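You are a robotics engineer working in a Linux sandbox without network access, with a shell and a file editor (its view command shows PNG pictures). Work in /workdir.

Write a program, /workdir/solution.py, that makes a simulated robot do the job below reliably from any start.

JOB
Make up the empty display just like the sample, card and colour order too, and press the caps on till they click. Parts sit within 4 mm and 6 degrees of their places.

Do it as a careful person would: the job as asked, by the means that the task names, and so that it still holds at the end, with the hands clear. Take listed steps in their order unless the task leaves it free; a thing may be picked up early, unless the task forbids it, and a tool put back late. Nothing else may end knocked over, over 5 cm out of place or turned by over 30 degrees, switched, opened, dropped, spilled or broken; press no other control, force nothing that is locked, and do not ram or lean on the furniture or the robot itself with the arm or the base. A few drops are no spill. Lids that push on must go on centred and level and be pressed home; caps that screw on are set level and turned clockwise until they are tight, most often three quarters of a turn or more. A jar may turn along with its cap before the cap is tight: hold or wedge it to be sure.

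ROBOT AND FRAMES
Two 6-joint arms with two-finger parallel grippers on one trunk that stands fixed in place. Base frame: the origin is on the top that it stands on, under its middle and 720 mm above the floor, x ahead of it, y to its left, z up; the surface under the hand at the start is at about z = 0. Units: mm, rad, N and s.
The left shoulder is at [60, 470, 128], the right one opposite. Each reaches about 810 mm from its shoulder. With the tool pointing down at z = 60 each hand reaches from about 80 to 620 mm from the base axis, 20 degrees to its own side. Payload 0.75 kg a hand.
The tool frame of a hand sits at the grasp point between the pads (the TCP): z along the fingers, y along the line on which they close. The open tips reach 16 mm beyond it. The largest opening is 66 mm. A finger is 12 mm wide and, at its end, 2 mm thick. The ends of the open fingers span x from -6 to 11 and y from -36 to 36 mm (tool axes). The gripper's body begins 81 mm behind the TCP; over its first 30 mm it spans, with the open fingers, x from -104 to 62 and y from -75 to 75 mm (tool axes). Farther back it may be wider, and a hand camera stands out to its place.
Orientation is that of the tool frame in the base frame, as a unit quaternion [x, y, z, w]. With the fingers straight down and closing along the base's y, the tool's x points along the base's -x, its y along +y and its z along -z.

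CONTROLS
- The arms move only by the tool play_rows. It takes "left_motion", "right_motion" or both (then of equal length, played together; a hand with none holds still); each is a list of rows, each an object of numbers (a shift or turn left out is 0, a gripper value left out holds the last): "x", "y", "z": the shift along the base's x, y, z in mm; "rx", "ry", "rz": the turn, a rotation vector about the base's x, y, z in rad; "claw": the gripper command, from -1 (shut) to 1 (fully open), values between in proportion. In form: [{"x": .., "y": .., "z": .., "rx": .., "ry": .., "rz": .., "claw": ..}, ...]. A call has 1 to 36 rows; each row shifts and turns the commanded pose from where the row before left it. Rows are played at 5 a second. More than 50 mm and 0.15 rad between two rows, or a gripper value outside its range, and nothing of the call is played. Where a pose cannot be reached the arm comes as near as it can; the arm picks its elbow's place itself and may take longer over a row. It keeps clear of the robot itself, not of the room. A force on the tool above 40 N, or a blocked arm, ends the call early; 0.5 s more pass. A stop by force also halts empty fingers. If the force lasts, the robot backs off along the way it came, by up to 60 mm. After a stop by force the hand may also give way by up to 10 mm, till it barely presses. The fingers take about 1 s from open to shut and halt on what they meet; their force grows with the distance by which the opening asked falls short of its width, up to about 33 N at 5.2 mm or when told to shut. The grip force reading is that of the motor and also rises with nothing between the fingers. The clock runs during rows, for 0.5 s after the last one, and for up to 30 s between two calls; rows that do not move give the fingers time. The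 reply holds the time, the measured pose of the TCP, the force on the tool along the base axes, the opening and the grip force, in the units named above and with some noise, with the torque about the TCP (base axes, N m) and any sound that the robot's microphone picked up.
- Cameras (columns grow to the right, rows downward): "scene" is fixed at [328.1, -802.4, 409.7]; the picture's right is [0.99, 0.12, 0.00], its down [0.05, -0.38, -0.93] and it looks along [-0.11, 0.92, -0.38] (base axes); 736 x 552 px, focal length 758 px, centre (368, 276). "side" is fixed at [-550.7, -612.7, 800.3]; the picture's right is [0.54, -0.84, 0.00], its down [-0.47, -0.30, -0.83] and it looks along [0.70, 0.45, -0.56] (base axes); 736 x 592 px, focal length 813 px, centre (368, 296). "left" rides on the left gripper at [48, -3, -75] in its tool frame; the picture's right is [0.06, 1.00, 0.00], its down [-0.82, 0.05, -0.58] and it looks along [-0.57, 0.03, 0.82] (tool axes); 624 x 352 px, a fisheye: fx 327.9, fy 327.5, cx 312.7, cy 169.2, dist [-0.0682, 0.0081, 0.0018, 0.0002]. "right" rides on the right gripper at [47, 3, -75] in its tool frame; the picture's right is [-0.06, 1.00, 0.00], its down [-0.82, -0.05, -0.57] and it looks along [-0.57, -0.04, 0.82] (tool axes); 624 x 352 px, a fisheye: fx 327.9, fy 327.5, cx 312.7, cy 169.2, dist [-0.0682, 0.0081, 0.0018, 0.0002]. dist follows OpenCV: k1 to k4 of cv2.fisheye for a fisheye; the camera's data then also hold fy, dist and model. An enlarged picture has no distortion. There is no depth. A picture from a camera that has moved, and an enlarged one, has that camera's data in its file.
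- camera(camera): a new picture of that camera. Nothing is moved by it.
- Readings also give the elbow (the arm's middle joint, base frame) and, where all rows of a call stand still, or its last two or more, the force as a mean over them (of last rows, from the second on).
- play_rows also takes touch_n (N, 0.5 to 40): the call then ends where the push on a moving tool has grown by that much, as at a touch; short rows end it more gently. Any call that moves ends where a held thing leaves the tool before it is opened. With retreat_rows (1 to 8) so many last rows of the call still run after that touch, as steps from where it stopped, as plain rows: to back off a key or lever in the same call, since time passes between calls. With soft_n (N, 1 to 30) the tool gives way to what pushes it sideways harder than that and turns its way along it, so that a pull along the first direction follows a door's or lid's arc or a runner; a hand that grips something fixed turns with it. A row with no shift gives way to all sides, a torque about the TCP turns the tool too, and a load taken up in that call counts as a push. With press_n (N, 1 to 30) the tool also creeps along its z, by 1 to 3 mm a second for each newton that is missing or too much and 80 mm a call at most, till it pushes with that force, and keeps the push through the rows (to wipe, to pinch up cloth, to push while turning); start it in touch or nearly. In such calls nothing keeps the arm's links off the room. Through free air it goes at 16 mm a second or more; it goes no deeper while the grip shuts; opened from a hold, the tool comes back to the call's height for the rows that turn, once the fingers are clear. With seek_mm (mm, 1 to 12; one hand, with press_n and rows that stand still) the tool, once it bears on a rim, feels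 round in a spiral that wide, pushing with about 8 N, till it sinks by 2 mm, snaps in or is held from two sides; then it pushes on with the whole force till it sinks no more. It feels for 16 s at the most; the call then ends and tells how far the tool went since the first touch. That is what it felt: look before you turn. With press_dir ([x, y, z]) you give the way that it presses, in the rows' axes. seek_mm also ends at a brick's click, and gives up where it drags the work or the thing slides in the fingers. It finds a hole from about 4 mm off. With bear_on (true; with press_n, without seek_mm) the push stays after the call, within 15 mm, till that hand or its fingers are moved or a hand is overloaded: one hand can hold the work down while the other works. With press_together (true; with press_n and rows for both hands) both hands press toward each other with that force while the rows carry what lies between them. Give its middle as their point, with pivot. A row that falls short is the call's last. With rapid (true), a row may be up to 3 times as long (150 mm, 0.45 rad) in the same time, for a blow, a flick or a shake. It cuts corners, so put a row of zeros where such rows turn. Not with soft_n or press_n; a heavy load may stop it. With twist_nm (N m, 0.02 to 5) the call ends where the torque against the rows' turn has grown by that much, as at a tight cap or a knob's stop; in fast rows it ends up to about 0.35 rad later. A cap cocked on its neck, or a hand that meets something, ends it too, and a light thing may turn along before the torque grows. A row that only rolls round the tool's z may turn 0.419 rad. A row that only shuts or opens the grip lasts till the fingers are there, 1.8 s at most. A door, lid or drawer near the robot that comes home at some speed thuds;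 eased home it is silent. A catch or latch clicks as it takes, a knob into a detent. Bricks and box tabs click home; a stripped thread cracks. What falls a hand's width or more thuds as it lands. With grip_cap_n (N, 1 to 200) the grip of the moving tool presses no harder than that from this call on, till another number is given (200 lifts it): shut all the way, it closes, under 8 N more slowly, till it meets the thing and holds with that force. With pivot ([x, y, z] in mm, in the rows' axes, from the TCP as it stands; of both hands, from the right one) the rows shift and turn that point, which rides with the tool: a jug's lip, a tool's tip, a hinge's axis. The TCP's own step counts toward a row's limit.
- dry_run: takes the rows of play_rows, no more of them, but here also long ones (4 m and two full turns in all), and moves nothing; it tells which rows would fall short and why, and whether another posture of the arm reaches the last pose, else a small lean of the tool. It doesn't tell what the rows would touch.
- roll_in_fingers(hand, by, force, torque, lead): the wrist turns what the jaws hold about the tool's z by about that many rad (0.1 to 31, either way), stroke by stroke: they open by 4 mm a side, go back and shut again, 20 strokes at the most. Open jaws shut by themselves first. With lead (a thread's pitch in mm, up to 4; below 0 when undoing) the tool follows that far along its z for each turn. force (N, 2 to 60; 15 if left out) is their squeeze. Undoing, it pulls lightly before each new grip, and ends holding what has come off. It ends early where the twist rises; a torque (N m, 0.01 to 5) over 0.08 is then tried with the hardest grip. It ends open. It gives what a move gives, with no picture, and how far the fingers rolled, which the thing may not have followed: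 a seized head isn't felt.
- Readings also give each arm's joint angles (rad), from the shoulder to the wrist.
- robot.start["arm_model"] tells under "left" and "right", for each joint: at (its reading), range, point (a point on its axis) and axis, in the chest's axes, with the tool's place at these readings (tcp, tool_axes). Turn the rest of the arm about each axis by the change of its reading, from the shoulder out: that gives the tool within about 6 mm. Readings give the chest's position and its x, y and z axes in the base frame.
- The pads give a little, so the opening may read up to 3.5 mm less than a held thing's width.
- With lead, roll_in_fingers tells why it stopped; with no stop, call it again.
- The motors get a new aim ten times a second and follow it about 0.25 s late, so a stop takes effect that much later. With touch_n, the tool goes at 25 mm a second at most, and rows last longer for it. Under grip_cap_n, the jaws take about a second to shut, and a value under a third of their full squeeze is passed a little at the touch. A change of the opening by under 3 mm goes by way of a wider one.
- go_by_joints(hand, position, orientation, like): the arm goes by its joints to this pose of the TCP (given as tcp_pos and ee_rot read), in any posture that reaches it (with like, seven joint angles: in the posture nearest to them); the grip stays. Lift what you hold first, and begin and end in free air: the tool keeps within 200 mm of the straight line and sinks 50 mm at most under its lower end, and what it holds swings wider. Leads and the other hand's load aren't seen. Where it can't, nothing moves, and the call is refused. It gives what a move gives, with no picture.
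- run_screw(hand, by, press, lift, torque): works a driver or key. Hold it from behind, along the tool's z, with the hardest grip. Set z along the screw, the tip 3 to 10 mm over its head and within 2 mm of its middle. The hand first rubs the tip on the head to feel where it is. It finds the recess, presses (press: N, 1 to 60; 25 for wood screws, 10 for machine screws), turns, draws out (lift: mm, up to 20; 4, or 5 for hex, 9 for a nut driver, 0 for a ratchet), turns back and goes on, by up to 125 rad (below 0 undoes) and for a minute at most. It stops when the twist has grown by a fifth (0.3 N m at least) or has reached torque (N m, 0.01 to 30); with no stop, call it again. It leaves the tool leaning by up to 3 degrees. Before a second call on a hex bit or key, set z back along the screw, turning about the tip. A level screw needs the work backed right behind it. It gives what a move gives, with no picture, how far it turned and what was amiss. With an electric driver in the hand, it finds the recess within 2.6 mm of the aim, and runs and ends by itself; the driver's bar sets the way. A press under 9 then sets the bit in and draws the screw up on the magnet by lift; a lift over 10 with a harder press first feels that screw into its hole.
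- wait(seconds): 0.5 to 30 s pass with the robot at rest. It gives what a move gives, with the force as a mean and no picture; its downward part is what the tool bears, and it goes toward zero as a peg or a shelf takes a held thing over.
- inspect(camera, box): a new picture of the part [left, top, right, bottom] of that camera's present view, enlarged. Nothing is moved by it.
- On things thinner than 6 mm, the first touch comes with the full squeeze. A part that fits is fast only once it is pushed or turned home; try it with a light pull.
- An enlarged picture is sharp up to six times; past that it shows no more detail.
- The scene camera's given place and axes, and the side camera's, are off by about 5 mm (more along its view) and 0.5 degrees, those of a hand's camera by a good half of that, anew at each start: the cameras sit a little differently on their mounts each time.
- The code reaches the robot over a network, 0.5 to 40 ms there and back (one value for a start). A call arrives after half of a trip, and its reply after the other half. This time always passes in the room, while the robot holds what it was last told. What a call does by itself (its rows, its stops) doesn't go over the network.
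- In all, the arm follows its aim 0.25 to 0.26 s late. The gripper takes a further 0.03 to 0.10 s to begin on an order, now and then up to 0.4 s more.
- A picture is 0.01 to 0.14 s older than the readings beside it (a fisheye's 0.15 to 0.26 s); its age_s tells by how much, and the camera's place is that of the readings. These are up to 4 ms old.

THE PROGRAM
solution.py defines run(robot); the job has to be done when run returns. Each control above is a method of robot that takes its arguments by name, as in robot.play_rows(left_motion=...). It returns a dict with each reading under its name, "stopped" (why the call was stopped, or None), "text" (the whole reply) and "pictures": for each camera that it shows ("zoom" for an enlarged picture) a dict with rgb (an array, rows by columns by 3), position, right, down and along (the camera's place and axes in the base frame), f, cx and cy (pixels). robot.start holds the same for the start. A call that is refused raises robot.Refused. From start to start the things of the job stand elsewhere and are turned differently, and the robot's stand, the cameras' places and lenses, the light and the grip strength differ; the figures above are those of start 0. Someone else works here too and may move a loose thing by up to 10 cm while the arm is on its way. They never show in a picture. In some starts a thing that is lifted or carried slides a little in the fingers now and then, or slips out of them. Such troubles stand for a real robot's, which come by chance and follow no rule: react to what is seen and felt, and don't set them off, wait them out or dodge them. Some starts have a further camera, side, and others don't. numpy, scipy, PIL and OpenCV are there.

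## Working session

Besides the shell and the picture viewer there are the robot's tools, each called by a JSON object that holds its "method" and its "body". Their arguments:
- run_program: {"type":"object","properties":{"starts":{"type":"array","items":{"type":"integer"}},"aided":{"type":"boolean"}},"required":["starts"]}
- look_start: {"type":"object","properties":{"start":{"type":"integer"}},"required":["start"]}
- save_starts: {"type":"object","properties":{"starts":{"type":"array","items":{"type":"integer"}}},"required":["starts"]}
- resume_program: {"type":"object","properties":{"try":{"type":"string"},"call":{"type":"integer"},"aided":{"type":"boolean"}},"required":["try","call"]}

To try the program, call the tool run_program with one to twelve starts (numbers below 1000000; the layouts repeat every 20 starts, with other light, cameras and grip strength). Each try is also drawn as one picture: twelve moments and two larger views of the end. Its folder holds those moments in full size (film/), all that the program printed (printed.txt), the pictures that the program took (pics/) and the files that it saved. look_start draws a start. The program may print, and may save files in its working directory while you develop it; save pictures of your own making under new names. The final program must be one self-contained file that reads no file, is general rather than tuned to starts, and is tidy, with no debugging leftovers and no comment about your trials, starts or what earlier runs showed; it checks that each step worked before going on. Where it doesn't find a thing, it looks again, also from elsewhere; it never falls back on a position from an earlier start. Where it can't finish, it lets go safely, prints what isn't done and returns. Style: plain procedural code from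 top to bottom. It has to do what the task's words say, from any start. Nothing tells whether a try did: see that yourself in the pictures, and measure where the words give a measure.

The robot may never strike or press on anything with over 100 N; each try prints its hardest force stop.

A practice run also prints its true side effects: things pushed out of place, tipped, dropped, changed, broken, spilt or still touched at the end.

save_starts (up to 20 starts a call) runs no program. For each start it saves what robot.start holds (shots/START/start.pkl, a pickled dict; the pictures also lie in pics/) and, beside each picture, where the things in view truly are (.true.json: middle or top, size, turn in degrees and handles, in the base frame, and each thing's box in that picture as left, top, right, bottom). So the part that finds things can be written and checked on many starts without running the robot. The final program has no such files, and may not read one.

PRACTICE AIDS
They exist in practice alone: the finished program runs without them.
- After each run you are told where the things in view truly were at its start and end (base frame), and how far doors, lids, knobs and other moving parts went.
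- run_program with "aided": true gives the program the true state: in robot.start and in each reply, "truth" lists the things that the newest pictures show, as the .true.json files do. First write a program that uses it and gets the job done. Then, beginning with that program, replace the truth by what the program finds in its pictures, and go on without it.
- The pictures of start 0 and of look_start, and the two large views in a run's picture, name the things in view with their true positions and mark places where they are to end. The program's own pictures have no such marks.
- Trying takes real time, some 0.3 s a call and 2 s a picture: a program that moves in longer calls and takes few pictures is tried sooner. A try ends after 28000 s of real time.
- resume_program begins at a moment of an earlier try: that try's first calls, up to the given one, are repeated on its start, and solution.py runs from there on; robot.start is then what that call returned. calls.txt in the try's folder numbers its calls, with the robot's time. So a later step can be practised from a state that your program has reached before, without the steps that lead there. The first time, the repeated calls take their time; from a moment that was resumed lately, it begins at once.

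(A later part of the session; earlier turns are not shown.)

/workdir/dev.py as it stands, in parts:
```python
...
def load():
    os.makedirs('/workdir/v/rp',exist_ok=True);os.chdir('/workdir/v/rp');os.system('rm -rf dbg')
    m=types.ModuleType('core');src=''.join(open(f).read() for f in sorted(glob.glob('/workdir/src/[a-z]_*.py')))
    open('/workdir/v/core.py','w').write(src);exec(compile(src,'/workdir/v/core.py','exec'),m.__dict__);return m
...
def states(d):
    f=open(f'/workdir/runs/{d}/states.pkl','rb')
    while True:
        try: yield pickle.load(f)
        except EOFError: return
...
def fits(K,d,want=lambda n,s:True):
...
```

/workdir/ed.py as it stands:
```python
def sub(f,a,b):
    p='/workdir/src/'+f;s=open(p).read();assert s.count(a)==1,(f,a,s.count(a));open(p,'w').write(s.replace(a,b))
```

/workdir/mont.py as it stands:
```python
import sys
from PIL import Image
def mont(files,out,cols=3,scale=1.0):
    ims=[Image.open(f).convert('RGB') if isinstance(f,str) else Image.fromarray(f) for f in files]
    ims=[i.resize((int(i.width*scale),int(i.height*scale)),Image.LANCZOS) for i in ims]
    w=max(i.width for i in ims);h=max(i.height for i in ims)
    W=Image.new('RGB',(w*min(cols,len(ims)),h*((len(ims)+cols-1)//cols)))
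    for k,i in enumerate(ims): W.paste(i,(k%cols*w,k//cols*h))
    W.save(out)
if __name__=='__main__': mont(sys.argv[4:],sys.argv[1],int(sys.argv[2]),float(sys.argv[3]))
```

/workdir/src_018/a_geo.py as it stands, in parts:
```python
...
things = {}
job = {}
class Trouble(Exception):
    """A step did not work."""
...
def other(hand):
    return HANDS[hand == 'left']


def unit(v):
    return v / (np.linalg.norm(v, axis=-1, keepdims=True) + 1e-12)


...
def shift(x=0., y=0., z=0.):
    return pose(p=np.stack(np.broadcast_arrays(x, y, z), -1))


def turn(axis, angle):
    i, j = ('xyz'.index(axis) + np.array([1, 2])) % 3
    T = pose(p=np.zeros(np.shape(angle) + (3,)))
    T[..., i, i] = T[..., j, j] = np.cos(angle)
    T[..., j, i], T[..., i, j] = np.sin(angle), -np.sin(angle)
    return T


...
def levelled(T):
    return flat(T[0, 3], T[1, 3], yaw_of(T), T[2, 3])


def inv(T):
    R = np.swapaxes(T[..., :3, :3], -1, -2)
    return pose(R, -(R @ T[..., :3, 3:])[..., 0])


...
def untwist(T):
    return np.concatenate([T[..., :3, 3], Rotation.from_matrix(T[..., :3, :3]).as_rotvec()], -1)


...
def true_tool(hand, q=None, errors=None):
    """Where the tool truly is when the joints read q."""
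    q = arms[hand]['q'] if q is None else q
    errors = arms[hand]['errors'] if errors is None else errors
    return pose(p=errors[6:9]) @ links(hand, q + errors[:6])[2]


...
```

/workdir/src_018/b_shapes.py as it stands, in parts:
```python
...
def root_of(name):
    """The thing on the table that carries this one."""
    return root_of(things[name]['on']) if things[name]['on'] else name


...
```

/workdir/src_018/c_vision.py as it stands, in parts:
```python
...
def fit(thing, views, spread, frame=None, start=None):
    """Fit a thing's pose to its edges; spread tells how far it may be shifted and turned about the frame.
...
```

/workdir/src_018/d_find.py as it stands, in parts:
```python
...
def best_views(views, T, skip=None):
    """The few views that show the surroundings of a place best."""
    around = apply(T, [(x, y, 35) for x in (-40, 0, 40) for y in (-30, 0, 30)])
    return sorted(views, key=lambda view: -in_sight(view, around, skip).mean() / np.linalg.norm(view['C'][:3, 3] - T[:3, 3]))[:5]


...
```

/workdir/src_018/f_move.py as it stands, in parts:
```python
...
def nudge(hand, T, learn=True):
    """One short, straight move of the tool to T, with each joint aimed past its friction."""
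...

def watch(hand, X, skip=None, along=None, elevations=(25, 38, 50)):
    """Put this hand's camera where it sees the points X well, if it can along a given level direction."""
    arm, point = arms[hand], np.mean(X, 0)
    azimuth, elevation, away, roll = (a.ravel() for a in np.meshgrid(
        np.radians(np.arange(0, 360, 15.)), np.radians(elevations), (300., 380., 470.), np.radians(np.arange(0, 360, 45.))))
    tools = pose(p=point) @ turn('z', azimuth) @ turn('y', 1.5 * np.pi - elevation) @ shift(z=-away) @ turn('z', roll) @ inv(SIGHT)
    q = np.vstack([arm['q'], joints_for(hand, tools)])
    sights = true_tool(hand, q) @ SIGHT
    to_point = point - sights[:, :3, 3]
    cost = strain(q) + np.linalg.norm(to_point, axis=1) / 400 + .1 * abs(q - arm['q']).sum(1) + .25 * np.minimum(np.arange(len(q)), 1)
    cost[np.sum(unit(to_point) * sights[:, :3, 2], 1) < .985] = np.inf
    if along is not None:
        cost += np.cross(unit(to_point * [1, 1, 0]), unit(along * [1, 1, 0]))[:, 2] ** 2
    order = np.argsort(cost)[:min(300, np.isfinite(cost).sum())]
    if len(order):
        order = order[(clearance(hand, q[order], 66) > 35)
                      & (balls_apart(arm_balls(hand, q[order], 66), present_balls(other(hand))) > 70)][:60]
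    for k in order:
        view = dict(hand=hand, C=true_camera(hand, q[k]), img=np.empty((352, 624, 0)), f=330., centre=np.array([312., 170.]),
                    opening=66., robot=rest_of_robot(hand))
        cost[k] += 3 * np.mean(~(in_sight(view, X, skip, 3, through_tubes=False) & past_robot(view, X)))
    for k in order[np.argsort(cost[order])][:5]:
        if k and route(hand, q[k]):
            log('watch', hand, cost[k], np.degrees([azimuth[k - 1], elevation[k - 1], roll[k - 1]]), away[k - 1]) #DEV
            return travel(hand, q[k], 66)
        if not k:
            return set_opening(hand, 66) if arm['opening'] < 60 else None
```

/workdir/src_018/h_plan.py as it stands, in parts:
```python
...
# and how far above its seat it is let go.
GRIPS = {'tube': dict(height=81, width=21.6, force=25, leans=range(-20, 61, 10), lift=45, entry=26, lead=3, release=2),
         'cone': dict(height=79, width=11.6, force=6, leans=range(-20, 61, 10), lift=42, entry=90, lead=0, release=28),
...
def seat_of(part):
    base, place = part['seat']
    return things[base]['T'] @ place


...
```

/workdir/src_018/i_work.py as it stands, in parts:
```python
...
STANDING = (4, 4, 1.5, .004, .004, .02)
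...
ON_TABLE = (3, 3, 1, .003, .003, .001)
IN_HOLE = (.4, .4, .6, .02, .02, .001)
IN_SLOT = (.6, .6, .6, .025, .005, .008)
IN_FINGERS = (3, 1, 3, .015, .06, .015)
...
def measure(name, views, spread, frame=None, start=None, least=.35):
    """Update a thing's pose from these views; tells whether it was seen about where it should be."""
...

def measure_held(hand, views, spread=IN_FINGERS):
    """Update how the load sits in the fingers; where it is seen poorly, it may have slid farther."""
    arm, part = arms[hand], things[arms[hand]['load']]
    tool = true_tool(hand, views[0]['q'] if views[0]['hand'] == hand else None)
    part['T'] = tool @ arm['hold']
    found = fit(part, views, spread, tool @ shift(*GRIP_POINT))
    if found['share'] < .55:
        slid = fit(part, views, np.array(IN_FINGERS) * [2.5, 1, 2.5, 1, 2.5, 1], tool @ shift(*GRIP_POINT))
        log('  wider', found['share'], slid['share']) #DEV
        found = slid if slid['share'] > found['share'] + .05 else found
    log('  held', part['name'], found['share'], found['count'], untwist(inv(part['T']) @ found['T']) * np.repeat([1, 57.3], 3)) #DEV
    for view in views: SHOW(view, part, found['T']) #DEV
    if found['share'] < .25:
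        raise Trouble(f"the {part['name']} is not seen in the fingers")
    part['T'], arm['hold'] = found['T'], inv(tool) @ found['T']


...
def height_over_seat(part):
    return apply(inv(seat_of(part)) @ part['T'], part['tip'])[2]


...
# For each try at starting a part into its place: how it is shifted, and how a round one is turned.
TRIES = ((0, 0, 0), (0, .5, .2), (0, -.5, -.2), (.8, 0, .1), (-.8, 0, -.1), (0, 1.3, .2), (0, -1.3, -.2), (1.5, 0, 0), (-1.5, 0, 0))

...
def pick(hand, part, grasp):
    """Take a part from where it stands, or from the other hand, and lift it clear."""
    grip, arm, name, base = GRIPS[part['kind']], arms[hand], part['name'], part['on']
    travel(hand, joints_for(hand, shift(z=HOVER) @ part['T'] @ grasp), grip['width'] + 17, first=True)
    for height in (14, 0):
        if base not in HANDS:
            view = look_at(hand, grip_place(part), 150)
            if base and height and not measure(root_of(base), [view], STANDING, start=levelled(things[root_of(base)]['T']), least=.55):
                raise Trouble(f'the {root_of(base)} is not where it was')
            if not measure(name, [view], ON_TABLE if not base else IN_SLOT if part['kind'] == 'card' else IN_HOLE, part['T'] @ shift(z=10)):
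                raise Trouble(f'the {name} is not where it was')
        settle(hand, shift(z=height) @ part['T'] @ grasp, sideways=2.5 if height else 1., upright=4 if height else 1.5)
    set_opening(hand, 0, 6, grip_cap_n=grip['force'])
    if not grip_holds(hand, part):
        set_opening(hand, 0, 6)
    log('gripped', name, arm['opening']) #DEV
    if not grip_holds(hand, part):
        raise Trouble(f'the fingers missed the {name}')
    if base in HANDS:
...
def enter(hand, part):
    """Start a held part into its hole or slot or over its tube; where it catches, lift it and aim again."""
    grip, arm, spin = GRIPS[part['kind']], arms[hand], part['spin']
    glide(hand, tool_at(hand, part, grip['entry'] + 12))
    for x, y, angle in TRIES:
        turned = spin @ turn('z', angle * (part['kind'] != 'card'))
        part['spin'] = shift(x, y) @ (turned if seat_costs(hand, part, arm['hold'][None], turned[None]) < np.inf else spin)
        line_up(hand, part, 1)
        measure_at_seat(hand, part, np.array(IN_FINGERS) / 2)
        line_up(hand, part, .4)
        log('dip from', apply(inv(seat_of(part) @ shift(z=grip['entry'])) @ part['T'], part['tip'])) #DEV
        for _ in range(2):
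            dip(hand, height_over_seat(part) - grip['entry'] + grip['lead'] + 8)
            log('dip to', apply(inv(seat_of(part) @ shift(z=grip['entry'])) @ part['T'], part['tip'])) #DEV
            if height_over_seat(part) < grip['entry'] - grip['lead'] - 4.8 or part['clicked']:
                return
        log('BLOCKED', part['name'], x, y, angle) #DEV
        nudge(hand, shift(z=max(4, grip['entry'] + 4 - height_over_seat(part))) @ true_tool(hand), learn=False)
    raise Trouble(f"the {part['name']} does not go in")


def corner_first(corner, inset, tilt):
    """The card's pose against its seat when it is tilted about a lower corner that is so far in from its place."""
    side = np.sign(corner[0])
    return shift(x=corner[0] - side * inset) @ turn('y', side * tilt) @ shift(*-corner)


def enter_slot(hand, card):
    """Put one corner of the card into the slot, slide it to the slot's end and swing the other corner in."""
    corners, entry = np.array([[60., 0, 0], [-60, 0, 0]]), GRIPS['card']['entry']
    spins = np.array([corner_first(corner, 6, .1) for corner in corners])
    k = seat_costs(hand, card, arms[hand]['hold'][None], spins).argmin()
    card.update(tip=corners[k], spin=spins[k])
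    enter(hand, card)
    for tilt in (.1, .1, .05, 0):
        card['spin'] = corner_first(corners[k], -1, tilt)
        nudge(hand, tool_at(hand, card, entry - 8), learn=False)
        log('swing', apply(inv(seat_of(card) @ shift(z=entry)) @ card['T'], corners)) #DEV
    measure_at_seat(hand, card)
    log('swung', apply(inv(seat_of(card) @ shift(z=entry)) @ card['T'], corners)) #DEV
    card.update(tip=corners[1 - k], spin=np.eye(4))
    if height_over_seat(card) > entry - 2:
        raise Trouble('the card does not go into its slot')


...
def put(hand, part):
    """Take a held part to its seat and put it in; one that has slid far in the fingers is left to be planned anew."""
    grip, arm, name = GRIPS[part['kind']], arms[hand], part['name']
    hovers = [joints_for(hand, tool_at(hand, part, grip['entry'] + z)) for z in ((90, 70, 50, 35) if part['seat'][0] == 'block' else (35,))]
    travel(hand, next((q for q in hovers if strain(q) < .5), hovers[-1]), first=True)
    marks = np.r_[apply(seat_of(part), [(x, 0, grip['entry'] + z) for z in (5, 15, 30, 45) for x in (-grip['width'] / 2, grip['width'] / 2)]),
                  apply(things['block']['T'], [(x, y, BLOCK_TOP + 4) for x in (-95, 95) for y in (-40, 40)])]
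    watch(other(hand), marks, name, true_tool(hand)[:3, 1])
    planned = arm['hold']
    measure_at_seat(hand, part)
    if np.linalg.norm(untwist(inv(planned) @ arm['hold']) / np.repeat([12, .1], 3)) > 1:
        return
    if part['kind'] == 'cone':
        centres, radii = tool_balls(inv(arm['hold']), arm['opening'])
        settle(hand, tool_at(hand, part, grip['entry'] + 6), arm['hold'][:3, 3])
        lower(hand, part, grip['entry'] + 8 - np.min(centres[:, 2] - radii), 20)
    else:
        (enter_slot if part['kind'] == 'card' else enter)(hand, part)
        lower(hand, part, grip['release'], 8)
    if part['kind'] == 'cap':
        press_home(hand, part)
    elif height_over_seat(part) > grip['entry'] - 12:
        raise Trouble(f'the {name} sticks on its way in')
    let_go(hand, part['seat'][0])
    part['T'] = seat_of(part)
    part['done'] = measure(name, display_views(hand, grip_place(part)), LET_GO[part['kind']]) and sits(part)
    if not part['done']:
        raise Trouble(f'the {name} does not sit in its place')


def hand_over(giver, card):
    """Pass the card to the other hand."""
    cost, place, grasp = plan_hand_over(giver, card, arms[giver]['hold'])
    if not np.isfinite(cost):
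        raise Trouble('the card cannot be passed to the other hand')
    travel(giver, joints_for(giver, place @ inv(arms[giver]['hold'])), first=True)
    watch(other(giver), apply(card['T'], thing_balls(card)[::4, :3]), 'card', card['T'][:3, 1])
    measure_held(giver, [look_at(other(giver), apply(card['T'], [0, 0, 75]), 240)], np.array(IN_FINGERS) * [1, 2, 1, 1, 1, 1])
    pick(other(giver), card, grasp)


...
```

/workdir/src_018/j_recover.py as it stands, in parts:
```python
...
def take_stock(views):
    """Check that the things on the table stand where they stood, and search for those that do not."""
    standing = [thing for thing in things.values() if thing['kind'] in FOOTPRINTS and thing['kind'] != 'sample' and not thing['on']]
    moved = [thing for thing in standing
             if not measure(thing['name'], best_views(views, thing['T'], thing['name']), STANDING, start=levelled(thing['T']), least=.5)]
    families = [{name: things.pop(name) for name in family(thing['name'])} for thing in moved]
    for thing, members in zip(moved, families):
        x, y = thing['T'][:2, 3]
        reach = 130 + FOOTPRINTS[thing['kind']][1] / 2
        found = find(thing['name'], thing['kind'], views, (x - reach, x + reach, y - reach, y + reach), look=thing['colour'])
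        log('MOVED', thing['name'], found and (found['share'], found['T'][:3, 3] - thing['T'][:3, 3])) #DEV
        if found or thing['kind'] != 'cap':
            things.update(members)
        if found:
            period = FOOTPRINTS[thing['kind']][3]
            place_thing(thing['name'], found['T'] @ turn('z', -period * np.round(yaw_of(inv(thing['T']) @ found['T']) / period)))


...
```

View /workdir/v/m.jpg

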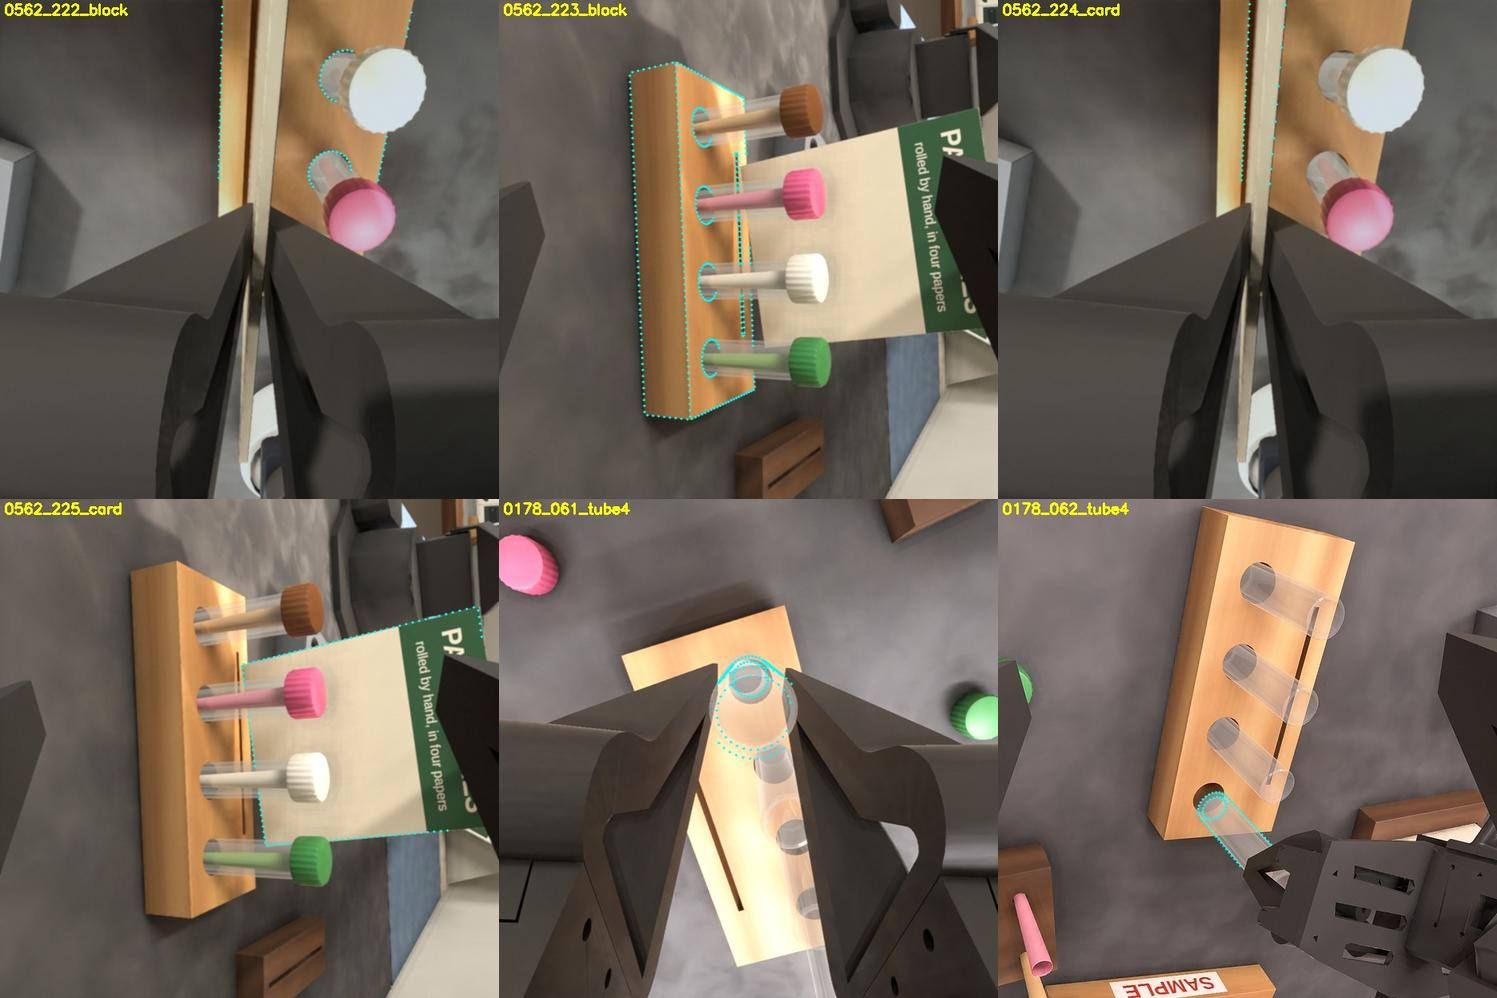

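```bash
cd /workdir && grep -B4 "TROUBLE" runs/018_start10/log.txt runs/018_start14/log.txt runs/018_start18/log.txt | cut -c1-140; grep -h "fit .*rack\|fit holder" runs/01[78]_start*/log.txt | awk '$6<0.72 || $5<0.72' | grep -v "^\[1[39][0-9] \|\[29" | cut -c1-90 | awk '{if ($5=="rack") {if ($6<0.7) print} else if ($5<0.7) print}'; python3 mont.py v/m.jpg 3 0.75 $(ls runs/018_start10/dbg/0190_*) $(ls runs/018_start14/dbg/0280_*cone*) $(ls runs/017_start3/dbg/0372_*cone*) $(ls runs/018_start18/dbg/0352_*)
```

```text
runs/018_start10/log.txt-[187 301s]   fit tube 4 0.67 311 [-0.15 -0.2  -0.66  0.21 -0.21  0.  ]
runs/018_start10/log.txt-[187 301s] SITS tube 4 [-0.32 -0.37 -0.66] 0.30
runs/018_start10/log.txt-[187 301s] PLAN brown cone 0.54 0.54 right 40.00 [ 6.45 -2.87 83.52]
runs/018_start10/log.txt-[190 308s]   fit cone rack 0.29 92 [ 2.98 -0.3  -0.2  -0.    0.   -0.3 ]
runs/018_start10/log.txt:[190 308s] TROUBLE the cone rack is not where it was
--
runs/018_start14/log.txt-[274 454s] going in [ 0.11 -0.04 31.51  0.16 -0.14 -0.05]
runs/018_start14/log.txt-[280 460s]   block right 0.74 291 [-0.39 -0.31  0.8   0.02  0.06  0.06]
runs/018_start14/log.txt-[280 460s]   block left 0.83 598 [-1.27  0.01 -2.49 -0.19 -0.   -0.21]
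runs/018_start14/log.txt-[280 460s]   fit white cone 0.20 161 [-0.19 -1.55  1.45  2.57 -0.11 -0.  ]
runs/018_start14/log.txt:[280 460s] TROUBLE the white cone does not sit in its place
--
runs/018_start18/log.txt-[350 585s]   fit brown cap 0.72 217 [ 0.21  0.6   0.06 -0.78  0.26  0.  ]
runs/018_start18/log.txt-[350 585s] SITS brown cap [0.25 0.71 0.06] 0.82
runs/018_start18/log.txt-[350 585s] PLAN pink cap 0.01 0.01 right 10.00 [-0.4  -3.83 19.94]
runs/018_start18/log.txt-[352 588s]   fit pink cap 0.00 111 [ 0. -0. -0.  0. -0.  0.]
runs/018_start18/log.txt:[352 588s] TROUBLE the pink cap is not where it was
[598 955s]   fit tube rack 0.55 348 [ 1.58  0.68  1.36 -0.   -0.04  0.34]
[326 553s]   fit cone rack 0.66 197 [-1.    2.84  0.62 -0.03  0.03  0.09]
```

View /workdir/v/m.jpg

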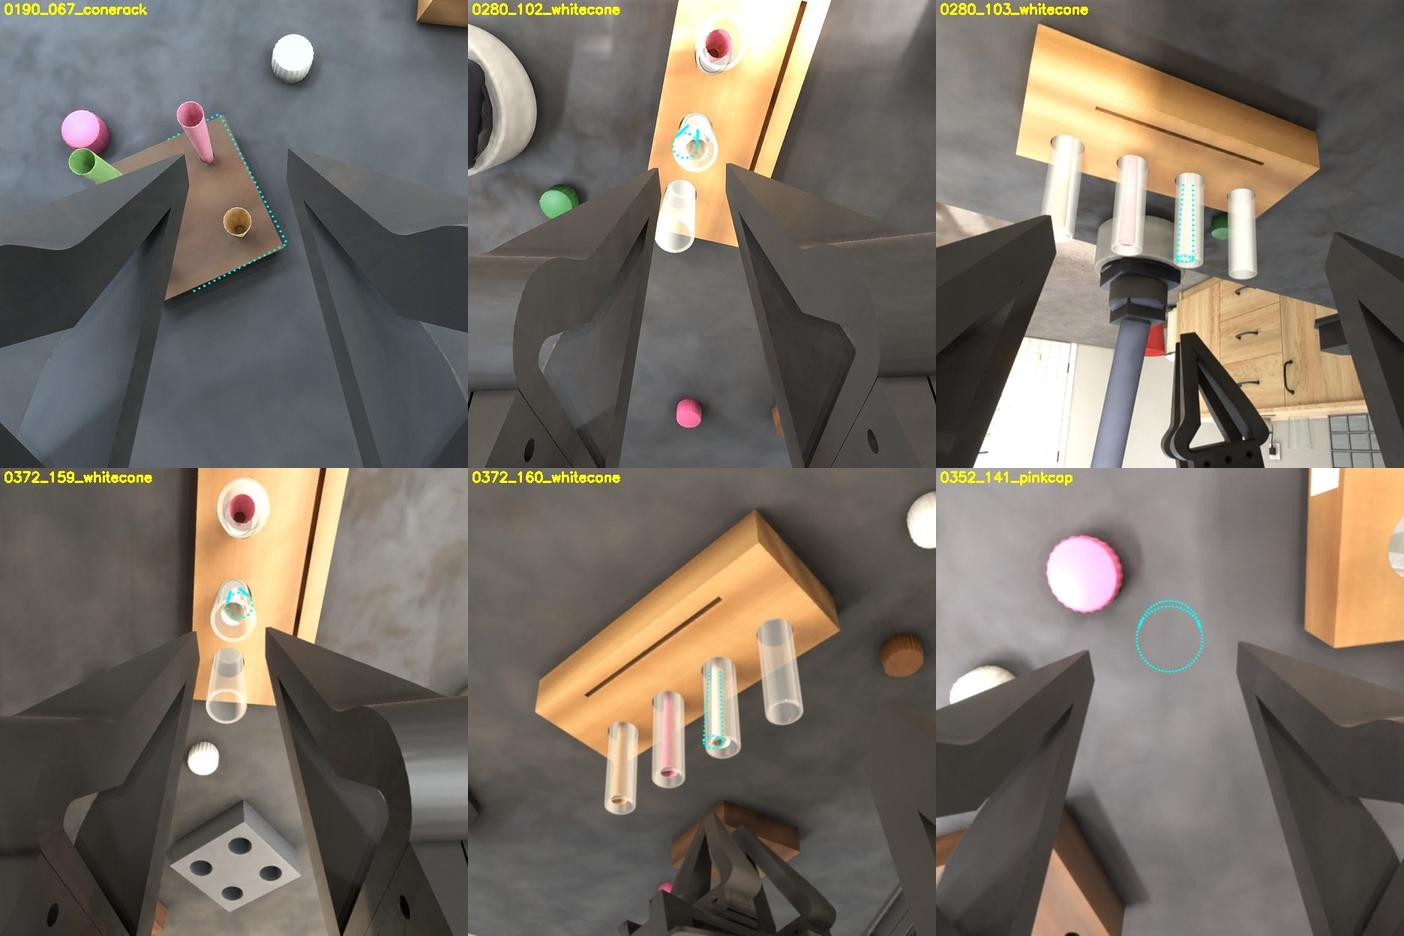

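```bash
cd /workdir && cat > t19.py <<'E'
from dev import *
K=load()
for n,s in fits(K,'018_start10',lambda n,s:s['name']=='cone rack' and n>=190 and len(s['views'])==1):
    th=K.things[s['name']]
    for sp in (s['spread'],(4,4,3,.01,.01,.02),(6,6,4,.01,.01,.03)):
        f=K.fit(th,s['views'],sp,s['frame'],s['start'])
        print(n,sp,'%.2f'%f['share'],f['count'],K.untwist(K.inv(s['start'])@f['T'])*np.repeat([1,57.3],3))
E
python3 t19.py; grep -A3 "PLAN brown cone" runs/018_start10/log.txt | cut -c1-120
```

```text
[187 301s] PLAN brown cone 0.54 0.54 right 40.00 [ 6.45 -2.87 83.52]
[190 308s]   fit cone rack 0.29 92 [ 2.98 -0.3  -0.2  -0.    0.   -0.3 ]
[190 308s] TROUBLE the cone rack is not where it was
[226 378s]   fit block 0.86 1045 [-1.64 -0.71  0.74 -0.11  0.08 -0.19]
--
[232 391s] PLAN brown cone 0.53 0.53 right 40.00 [ 6.45 -2.87 83.52]
[234 395s]   fit cone rack 1.00 93 [ 0.24 -1.44 -0.97  0.07 -0.03 -0.09]
[234 395s]   fit brown cone 0.93 101 [-0.21 -0.11 -0.07  0.16 -0.06 -0.  ]
[236 398s] settle right 1 [ 1.7  -0.01  1.41] [ 0.02 -0.13 -0.22]Traceback (most recent call last):
  File "/workdir/t19.py", line 6, in <module>
    f=K.fit(th,s['views'],sp,s['frame'],s['start'])
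  File "/workdir/v/core.py", line 1700, in fit
    spread=spread, frame=frame, start=start, res=r, by='/'.join(sys._getframe(k).f_code.co_name for k in (1, 2, 3)))), _states)
                                                       ~~~~~~~~^^^^^^^^^^^^^^^^^^^^^^^^^^^^^^^^^^^^^^^^^^^^^^^^^^^^
  File "/workdir/v/core.py", line 1700, in <genexpr>
    spread=spread, frame=frame, start=start, res=r, by='/'.join(sys._getframe(k).f_code.co_name for k in (1, 2, 3)))), _states)
                                                                ~~~~~~~~~~~~~^^^
ValueError: call stack is not deep enough
```

```bash
cd /workdir && sed -i 's/K.fit(/K._fit(/' t19.py && python3 t19.py
```

```text
190 (4, 4, 1.5, 0.004, 0.004, 0.02) 0.29 92 [ 2.98 -0.3  -0.2  -0.    0.   -0.3 ]
190 (4, 4, 3, 0.01, 0.01, 0.02) 0.27 92 [ 2.8  -0.26 -0.65 -0.01  0.01 -0.3 ]
190 (6, 6, 4, 0.01, 0.01, 0.03) 1.00 90 [ 2.09 -0.4  -1.17 -0.03  0.01 -3.3 ]
232 (4, 4, 1.5, 0.004, 0.004, 0.02) 0.97 233 [ 1.02  2.08  0.8  -0.07  0.01 -1.18]
232 (4, 4, 3, 0.01, 0.01, 0.02) 0.97 233 [ 1.    2.02  0.86 -0.12  0.05 -1.18]
232 (6, 6, 4, 0.01, 0.01, 0.03) 0.97 233 [ 1.01  2.03  0.86 -0.12  0.04 -1.19]
234 (4, 4, 1.5, 0.004, 0.004, 0.02) 1.00 93 [ 0.24 -1.44 -0.97 -0.01 -0.02 -0.09]
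234 (4, 4, 3, 0.01, 0.01, 0.02) 1.00 93 [ 0.25 -1.44 -1.   -0.02 -0.04 -0.09]
234 (6, 6, 4, 0.01, 0.01, 0.03) 1.00 93 [ 0.24 -1.44 -1.01 -0.02 -0.03 -0.09]
261 (4, 4, 1.5, 0.004, 0.004, 0.02) 0.99 85 [-2.13 -0.4  -0.13  0.01 -0.02  0.3 ]
261 (4, 4, 3, 0.01, 0.01, 0.02) 1.00 86 [-2.1  -0.39 -0.15  0.04 -0.09  0.29]
261 (6, 6, 4, 0.01, 0.01, 0.03) 1.00 86 [-2.11 -0.39 -0.15  0.04 -0.07  0.3 ]
285 (4, 4, 1.5, 0.004, 0.004, 0.02) 1.00 135 [ 2.15 -1.77 -0.54 -0.05 -0.    0.35]
285 (4, 4, 3, 0.01, 0.01, 0.02) 1.00 135 [ 2.15 -1.82 -0.53 -0.18 -0.01  0.36]
285 (6, 6, 4, 0.01, 0.01, 0.03) 1.00 135 [ 2.15 -1.82 -0.52 -0.18 -0.02  0.36]
314 (4, 4, 1.5, 0.004, 0.004, 0.02) 1.00 105 [-0.35  1.27  0.25 -0.01 -0.   -0.04]
314 (4, 4, 3, 0.01, 0.01, 0.02) 1.00 105 [-0.34  1.26  0.24 -0.04 -0.02 -0.04]
314 (6, 6, 4, 0.01, 0.01, 0.03) 1.00 105 [-0.35  1.26  0.25 -0.03 -0.01 -0.04]
```

```bash
cd /workdir && cat > /tmp/p2.py <<'E'
import sys; sys.path.insert(0,'/workdir')
from ed import sub
# wider retry for things on the table
sub('i_work.py', '''def measure_held(hand, views, spread=IN_FINGERS):''', '''def measure_standing(name, views):
    """The same for a thing on the table, searching wider if need be."""
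    spread = ON_TABLE if things[name]['kind'] == 'cap' else STANDING
    return any(measure(name, views, wider * np.array(spread), start=levelled(things[name]['T']), least=.5) for wider in (1, 2))


def measure_held(hand, views, spread=IN_FINGERS):''')
sub('i_work.py', """            if base and height and not measure(root_of(base), [view], STANDING, start=levelled(things[root_of(base)]['T']), least=.55):
                raise Trouble(f'the {root_of(base)} is not where it was')
            if not measure(name, [view], ON_TABLE if not base else IN_SLOT if part['kind'] == 'card' else IN_HOLE, part['T'] @ shift(z=10)):
""", """            if (height or not base) and not measure_standing(root_of(name), [view]):
                raise Trouble(f'the {root_of(name)} is not where it was')
            if base and not measure(name, [view], IN_SLOT if part['kind'] == 'card' else IN_HOLE, part['T'] @ shift(z=10)):
""")
sub('j_recover.py', """    moved = [thing for thing in standing
             if not measure(thing['name'], best_views(views, thing['T'], thing['name']), STANDING, start=levelled(thing['T']), least=.5)]
""", """    moved = [thing for thing in standing if not measure_standing(thing['name'], best_views(views, thing['T'], thing['name']))]
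""")
sub('j_recover.py', """    measure(root_of(base), [view], STANDING, start=levelled(things[root_of(base)]['T']), least=.55)
""", """    measure_standing(root_of(base), [view])
""")
sub('h_plan.py', "entry=26, lead=3,", "entry=26, lead=2.5,")
sub('i_work.py', "TRIES = ((0, 0, 0), (0, .5, .2), (0, -.5, -.2), (.8, 0, .1), (-.8, 0, -.1), (0, 1.3, .2), (0, -1.3, -.2), (1.5, 0, 0), (-1.5, 0, 0))",
 "TRIES = ((0, 0, 0), (0, .7, .2), (0, -.7, -.2), (.7, 0, .1), (-.7, 0, -.1), (0, 1.5, .2), (0, -1.5, -.2))")
sub('i_work.py', """            if height_over_seat(part) < grip['entry'] - grip['lead'] - 4.8 or part['clicked']:
                return
""", """            depth = grip['entry'] - height_over_seat(part)
            if depth > grip['lead'] + 5.2 or part['clicked']:
                return
            if depth < 1.6:
                break
""")
sub('i_work.py', "nudge(hand, shift(z=max(4, grip['entry'] + 4 - height_over_seat(part))) @ true_tool(hand), learn=False)", "nudge(hand, shift(z=max(4, depth + 4)) @ true_tool(hand), learn=False)")
sub('i_work.py', "corner_first(corners[k], -1, tilt)", "corner_first(corners[k], -1.5, tilt)")
sub('i_work.py', """    watch(other(hand), marks, name, true_tool(hand)[:3, 1])
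""", """    along_slot = (seat_of(part) @ turn('z', np.array([-.45, .45])))[:, :3, 0]
    watch(other(hand), marks, name, along_slot if part['kind'] == 'card' else [true_tool(hand)[:3, 1]])
""")
sub('i_work.py', "'card', card['T'][:3, 1])", "'card', [card['T'][:3, 1]])")
sub('f_move.py', '''def watch(hand, X, skip=None, along=None, elevations=(25, 38, 50)):
    """Put this hand's camera where it sees the points X well, if it can along a given level direction."""''',
'''def watch(hand, X, skip=None, along=None):
    """Put this hand's camera where it sees the points X well, if it can along one of some level directions.

    After each new survey it prefers another side.
    """''')
sub('f_move.py', "np.radians(elevations)", "np.radians((25, 38, 50))")
sub('f_move.py', """        cost += np.cross(unit(to_point * [1, 1, 0]), unit(along * [1, 1, 0]))[:, 2] ** 2
""", """        cost += np.sqrt(1 - np.max((unit(to_point[:, :2]) @ unit(np.array(along)[:, :2]).T) ** 2, 1))
    if job['surveys'] > 1:
        cost += .4 * unit(to_point) @ turn('z', 2.4 * job['surveys'])[:3, 0]
""")
E
python3 /tmp/p2.py && grep -h "  fit [a-z]* cap " runs/01[78]_start*/log.txt | awk '{print $6}' | sort -n | head -12 | tr '\n' ' '; grep -h "^\[[0-9]* [0-9]*s\] find [bpwg][a-z]* (" runs/01[78]_start*/log.txt | awk '{print $5,$4}' | sort | head -8 | tr '\n' ' ';  grep -h " mount " runs/01[78]_start*/log.txt | awk '{print $5}' | sort | head -3; grep -h "find .* 0\.[0-9]* [0-9]*$" runs/01[78]_start*/log.txt | cut -d' ' -f4- | awk '{print $(NF-1), $0}' | sort | head -8; grep -h calibrated runs/01[78]_start*/log.txt | awk 'NR%4==0' | cut -d' ' -f4- | head -24
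```

```text
0.00 0.00 0.17 0.38 0.38 0.39 0.40 0.40 0.41 0.42 0.44 0.44 (0.56 pink (0.60 pink (0.63 green (0.64 green (0.69 green (0.69 white (0.69 white (0.70 brown 1.00
1.00
1.00
0.46 cone rack 0.46 396
0.49 sample 0.49 505
0.54 cone rack 0.54 376
0.56 sample 0.56 1163
0.57 cone rack 0.57 418
0.57 holder 0.57 291
0.57 sample 0.57 805
0.58 holder 0.58 330
(1 1 1 1 1 1 1 1 1 1 1 1 1 1) 54 54
(1 1 1 1 1 1 1 1 1 1 1 1 1 1) 55 55
(1 1 1 1 1 1 1 1 1 1 1 1 1 1) 58 58
(1 1 1 1 1 1 1 1 1 1 1 1 1 1) 51 51
(1 1 1 1 1 1 1 1 1 1 1 1 1 1) 60 60
(1 1 1 1 1 1 1 1 1 1 1 1 1 1) 56 56
(1 1 1 1 1 1 1 1 1 1 1 1 1 1) 57 57
(1 1 1 1 1 1 1 1 1 1 1 1 1 1) 57 57
(1 1 1 1 1 1 1 1 1 1 1 1 1 1) 48 48
(1 1 1 1 1 1 1 1 1 1 1 1 1 1) 59 59
(1 1 1 1 1 1 1 1 1 1 1 1 1 1) 54 54
(1 1 1 1 1 1 1 1 1 1 1 1 1 1) 57 57
(1 1 1 1 1 1 1 1 1 1 1 1 1 1) 56 56
(1 1 1 1 1 1 1 1 1 1 1 1 1 1) 54 54
(1 1 1 1 1 1 1 1 1 1 1 1 1 1) 58 58
(1 1 1 1 1 1 1 1 1 1 1 1 1 1) 56 56
(1 1 1 1 1 1 1 1 1 1 1 1 1 1) 60 60
(1 1 1 1 1 1 1 1 1 1 1 1 1 1) 56 56
(1 1 1 1 1 1 1 1 1 1 1 1 1 1) 56 56
(1 1 1 1 1 1 1 1 1 1 1 1 1 1) 59 59
```

```bash
cd /workdir && cat > t20.py <<'E'
from dev import *
import collections
D=collections.defaultdict(list)
for d in sorted(sum((glob.glob(f'/workdir/runs/{r}_start*') for r in sys.argv[1:]),[])):
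    d=os.path.basename(d)
    for s in states(d):
        if s[0]=='fit':
            f=s[3];kind=s[2][1][f['name']]['kind'];by=[b for b in f['by'].split('/') if not b.startswith('<')]
            if kind in('cone','cap'): kind=f['name'] if 'white' in f['name'] else kind
            D[(kind,'/'.join(by[:2]))].append((round(float(f['res']['share']),2),f['res']['count'],d[2:3]+'s'+d.split('start')[1],s[1]))
for k in sorted(D):
    v=sorted(D[k]);print(k,len(v),'med',v[len(v)//2][0],' '.join('%.2f/%d(%s:%d)'%x for x in v[:4]))
E
python3 t20.py 017 018
```

```text
('block', 'fit/display_views') 1590 med 0.97 0.00/0(7s1:274) 0.00/40(7s5:473) 0.21/53(8s10:516) 0.32/68(8s18:539)
('block', 'fit/measure') 4 med 0.93 0.76/737(8s14:324) 0.85/683(7s3:413) 0.93/692(8s10:229) 0.98/531(8s18:392)
('cap', 'fit/measure') 182 med 0.65 0.00/111(8s18:352) 0.17/105(8s18:392) 0.38/154(8s11:327) 0.38/216(7s2:349)
('cap', 'fit/measure_held') 152 med 0.61 0.10/153(8s10:356) 0.18/131(8s10:362) 0.22/136(8s11:311) 0.31/157(7s1:384)
('card', 'fit/measure') 60 med 0.93 0.47/124(8s12:506) 0.50/204(8s12:503) 0.61/105(7s2:457) 0.65/112(7s1:488)
('card', 'fit/measure_held') 96 med 0.95 0.71/203(8s18:519) 0.73/206(8s18:526) 0.74/167(7s2:548) 0.75/168(7s2:510)
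('cone', 'fit/measure') 182 med 0.79 0.20/91(8s10:229) 0.36/98(7s1:228) 0.41/34(7s4:279) 0.47/36(8s11:171)
('cone', 'fit/measure_held') 61 med 0.8 0.53/188(7s3:428) 0.53/188(7s3:428) 0.56/101(7s1:209) 0.56/175(7s3:331)
('cone rack', 'fit/measure') 82 med 1.0 0.29/92(8s10:190) 0.66/197(8s14:326) 0.71/207(8s18:242) 0.74/138(7s1:228)
('holder', 'fit/measure') 20 med 1.0 0.81/63(7s0:435) 0.86/115(8s12:503) 0.90/84(7s5:452) 0.91/110(8s9:566)
('tube', 'fit/measure') 484 med 0.76 0.46/48(8s10:400) 0.52/134(8s14:211) 0.52/185(8s18:306) 0.52/309(8s17:168)
('tube', 'fit/measure_held') 235 med 0.61 0.15/427(8s19:60) 0.23/403(8s12:55) 0.23/471(8s12:232) 0.32/280(8s12:55)
('tube rack', 'fit/measure') 80 med 0.92 0.75/379(8s14:78) 0.77/475(8s14:113) 0.78/343(8s14:160) 0.79/417(8s18:42)
('white cap', 'fit/measure') 62 med 0.61 0.40/111(8s18:424) 0.40/119(8s18:427) 0.44/122(8s9:505) 0.44/168(7s1:451)
('white cap', 'fit/measure_held') 62 med 0.51 0.18/155(8s12:447) 0.25/189(8s18:436) 0.26/131(8s19:423) 0.28/205(8s14:438)
('white cone', 'fit/measure') 62 med 0.87 0.20/161(8s14:280) 0.37/147(8s22:264) 0.38/169(7s3:372) 0.55/38(8s10:288)
('white cone', 'fit/measure_held') 22 med 0.76 0.19/242(8s14:268) 0.45/124(8s22:250) 0.54/173(8s14:268) 0.56/176(7s2:276)
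```

```bash
cd /workdir && for p in "19 60" "12 55" "12 232" "10 356" "10 362" "11 311" "12 447" "18 436" "19 423" "14 438" "14 268"; do set -- $p; grep -E "^\[$2 .*(wider|held)" runs/018_start$1/log.txt | cut -d' ' -f3- | tr -s ' \n' ' '; echo " <- $p"; done; python3 mont.py v/m.jpg 4 0.6 runs/018_start19/dbg/0060_*tube* runs/018_start12/dbg/0055_*tube* runs/018_start10/dbg/0356_*cap* runs/018_start12/dbg/0447_*cap*  runs/018_start18/dbg/0424_*cap* runs/018_start18/dbg/0436_*cap* runs/018_start12/dbg/0506_*card*
```

```text
 wider 0.45 0.15 held tube 1 0.45 376 [-0.69 -0.73 0.96 -0.41 -0.02 -0.01]  <- 19 60
 wider 0.32 0.23 held tube 1 0.32 280 [-0.15 -0.65 0.56 -0.01 0.12 -0. ]  <- 12 55
 wider 0.40 0.23 held tube 4 0.40 460 [ 1.32 -0.56 1.75 -0.08 -1.06 -0.01]  <- 12 232
 wider 0.51 0.10 held brown cap 0.51 160 [ 0.12 -0.71 -1.16 -0.82 0.27 -0. ]  <- 10 356
 wider 0.48 0.18 held brown cap 0.48 151 [ 0.01 -0.08 -0.22 -0.16 0.04 -0. ]  <- 10 362
 wider 0.46 0.22 held brown cap 0.46 102 [ 0.68 -0.12 1.53 0.02 -0.05 -0. ]  <- 11 311
 wider 0.47 0.18 held white cap 0.47 144 [-0.2 0.32 -2.19 -0.4 0.23 0. ]  <- 12 447
 wider 0.39 0.25 held white cap 0.39 124 [ 0.34 -1.62 -1.07 0.44 0.06 0. ]  <- 18 436
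 wider 0.26 0.37 held white cap 0.37 185 [ -2.61 2.89 -17.11 4.79 6.34 -0.04]  <- 19 423
 wider 0.44 0.28 held white cap 0.44 123 [ 0.03 -0.07 -0.15 -0.01 -0.01 0. ]  <- 14 438
 wider 0.54 0.19 held white cone 0.54 173 [ 0.8 1.9 2.65 1.71 -0.99 0.02]  <- 14 268
```

View /workdir/v/m.jpg

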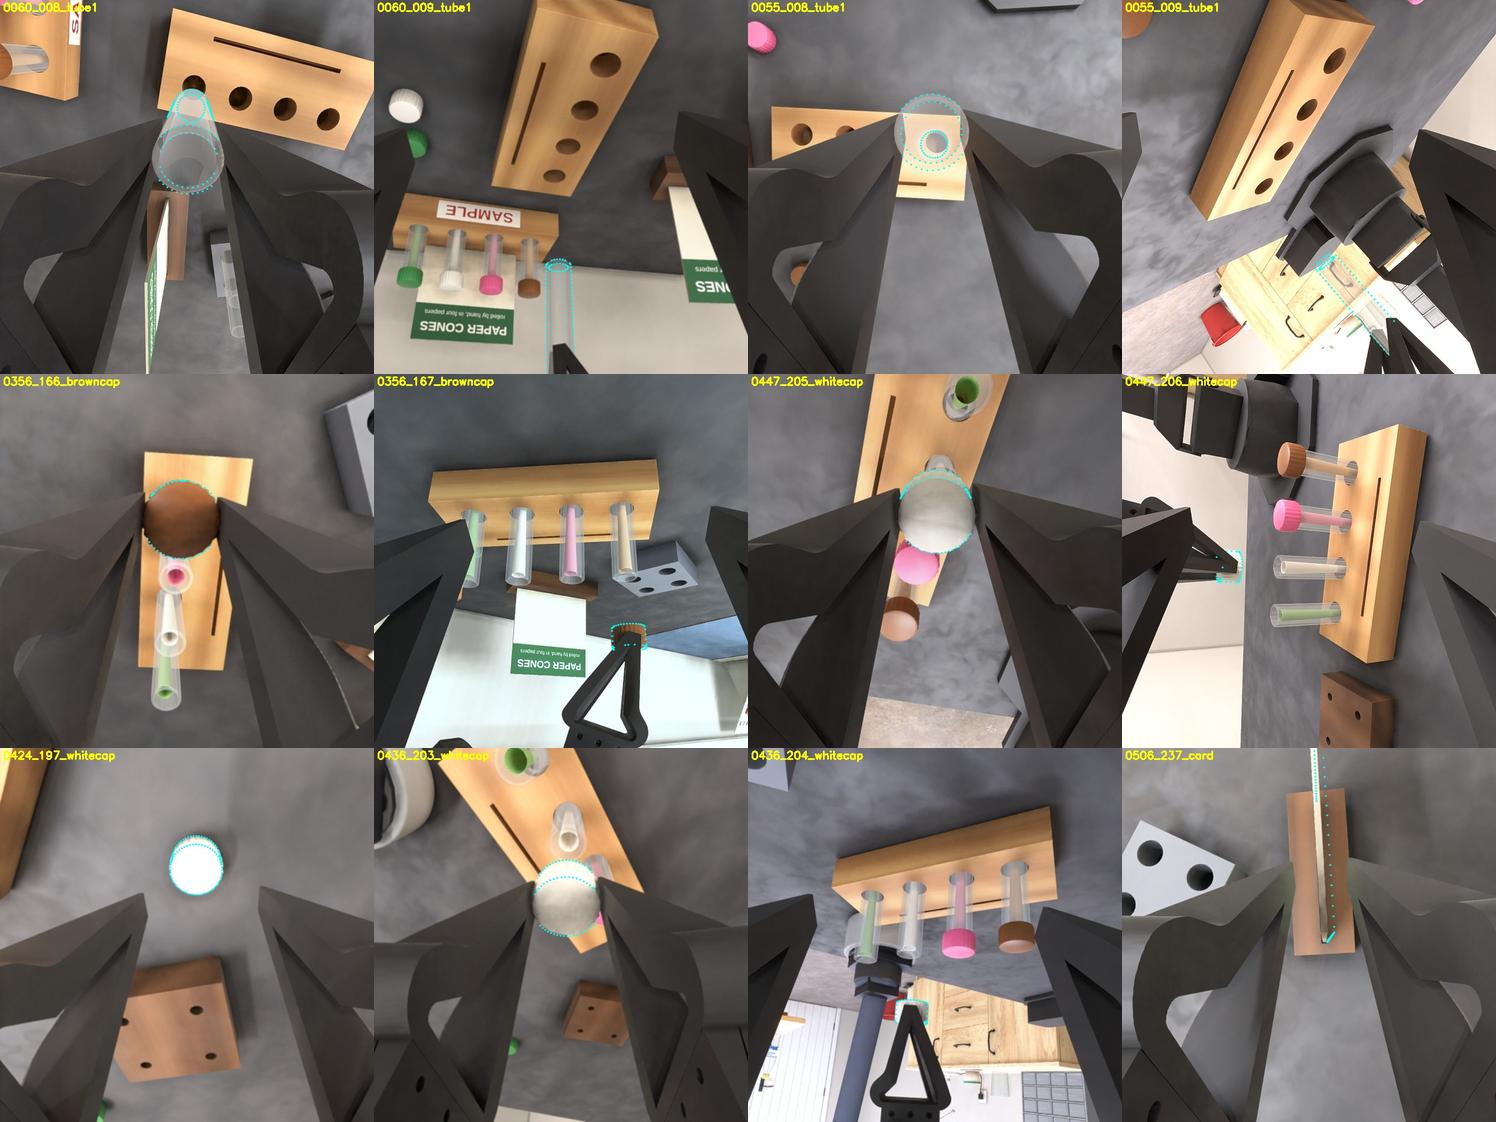

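```bash
cd /workdir && sed -n '/PLAN white cap/,/PLAN green cap/p' runs/018_start19/log.txt | cut -c1-110 | grep -v "block \|settle"; python3 mont.py v/m.jpg 4 0.6 $(ls runs/018_start19/dbg/04[23]*whitecap* | sed -n 1,6p)
```

```text
[406 683s] PLAN white cap 0.02 0.02 left 10.00 [-3.12  2.26 19.94]
[409 694s]   fit white cap 0.78 107 [-0.13 -0.11 -0.04 -0.01  0.    0.  ]
[412 697s]   fit white cap 0.57 117 [-0.21  0.23 -0.13  0.01  0.   -0.  ]
[415 702s] gripped white cap 25.40
[420 715s] watch right 1.70 [240.  25. 180.] 300.00
[423 720s]   fit tube 3 0.66 228 [-0.01  0.11 -0.05 -0.13 -0.28  0.  ]
[423 720s]   wider 0.26 0.37
[423 720s]   held white cap 0.37 185 [ -2.61   2.89 -17.11   4.79   6.34  -0.04]
[424 727s] watch right 1.61 [210.  38. 225.] 300.00
[427 730s]   fit tube 3 0.85 130 [-0.02  0.07  0.09  0.11  0.05 -0.  ]
[427 730s]   wider 0.37 0.40
[427 730s]   held white cap 0.37 174 [-0.08  0.19  1.72  0.19  0.32 -0.  ]
[432 735s]   fit tube 3 1.00 56 [-0.01  0.04  0.07 -0.04  0.06 -0.  ]
[432 735s]   wider 0.43 0.65
[432 735s]   held white cap 0.65 148 [ 0.09 -0.13 16.73 -0.98 -1.45  0.01]
[437 742s] dip from [ 0.41 -0.05  4.78]
[438 744s] dip to [ 0.52 -0.15 -9.66]
[438 744s] going in [-0.47 -0.25  3.34  0.14  0.98 -0.1 ]
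[440 747s] going in [ 1.29 -0.5   3.37 -0.23 -0.51  0.04]
[442 750s] going in [ 1.61 -0.59  3.31 -0.23 -0.49  0.04]
[444 752s] going in [ 1.31 -0.89  3.17 -0.24 -0.4   0.09]
[445 754s] press 5 3.11
[446 755s] TEXT heard: snap
[446 755s] press 10 1.96
[453 762s]   fit white cap 0.68 208 [ 0.66  0.16  0.48  0.48  0.23 -0.  ]
[453 762s] SITS white cap [0.69 0.1  0.48] 0.53
[453 762s] PLAN green cap 0.15 0.15 left 20.00 [-4.49  2.39 19.16]
```

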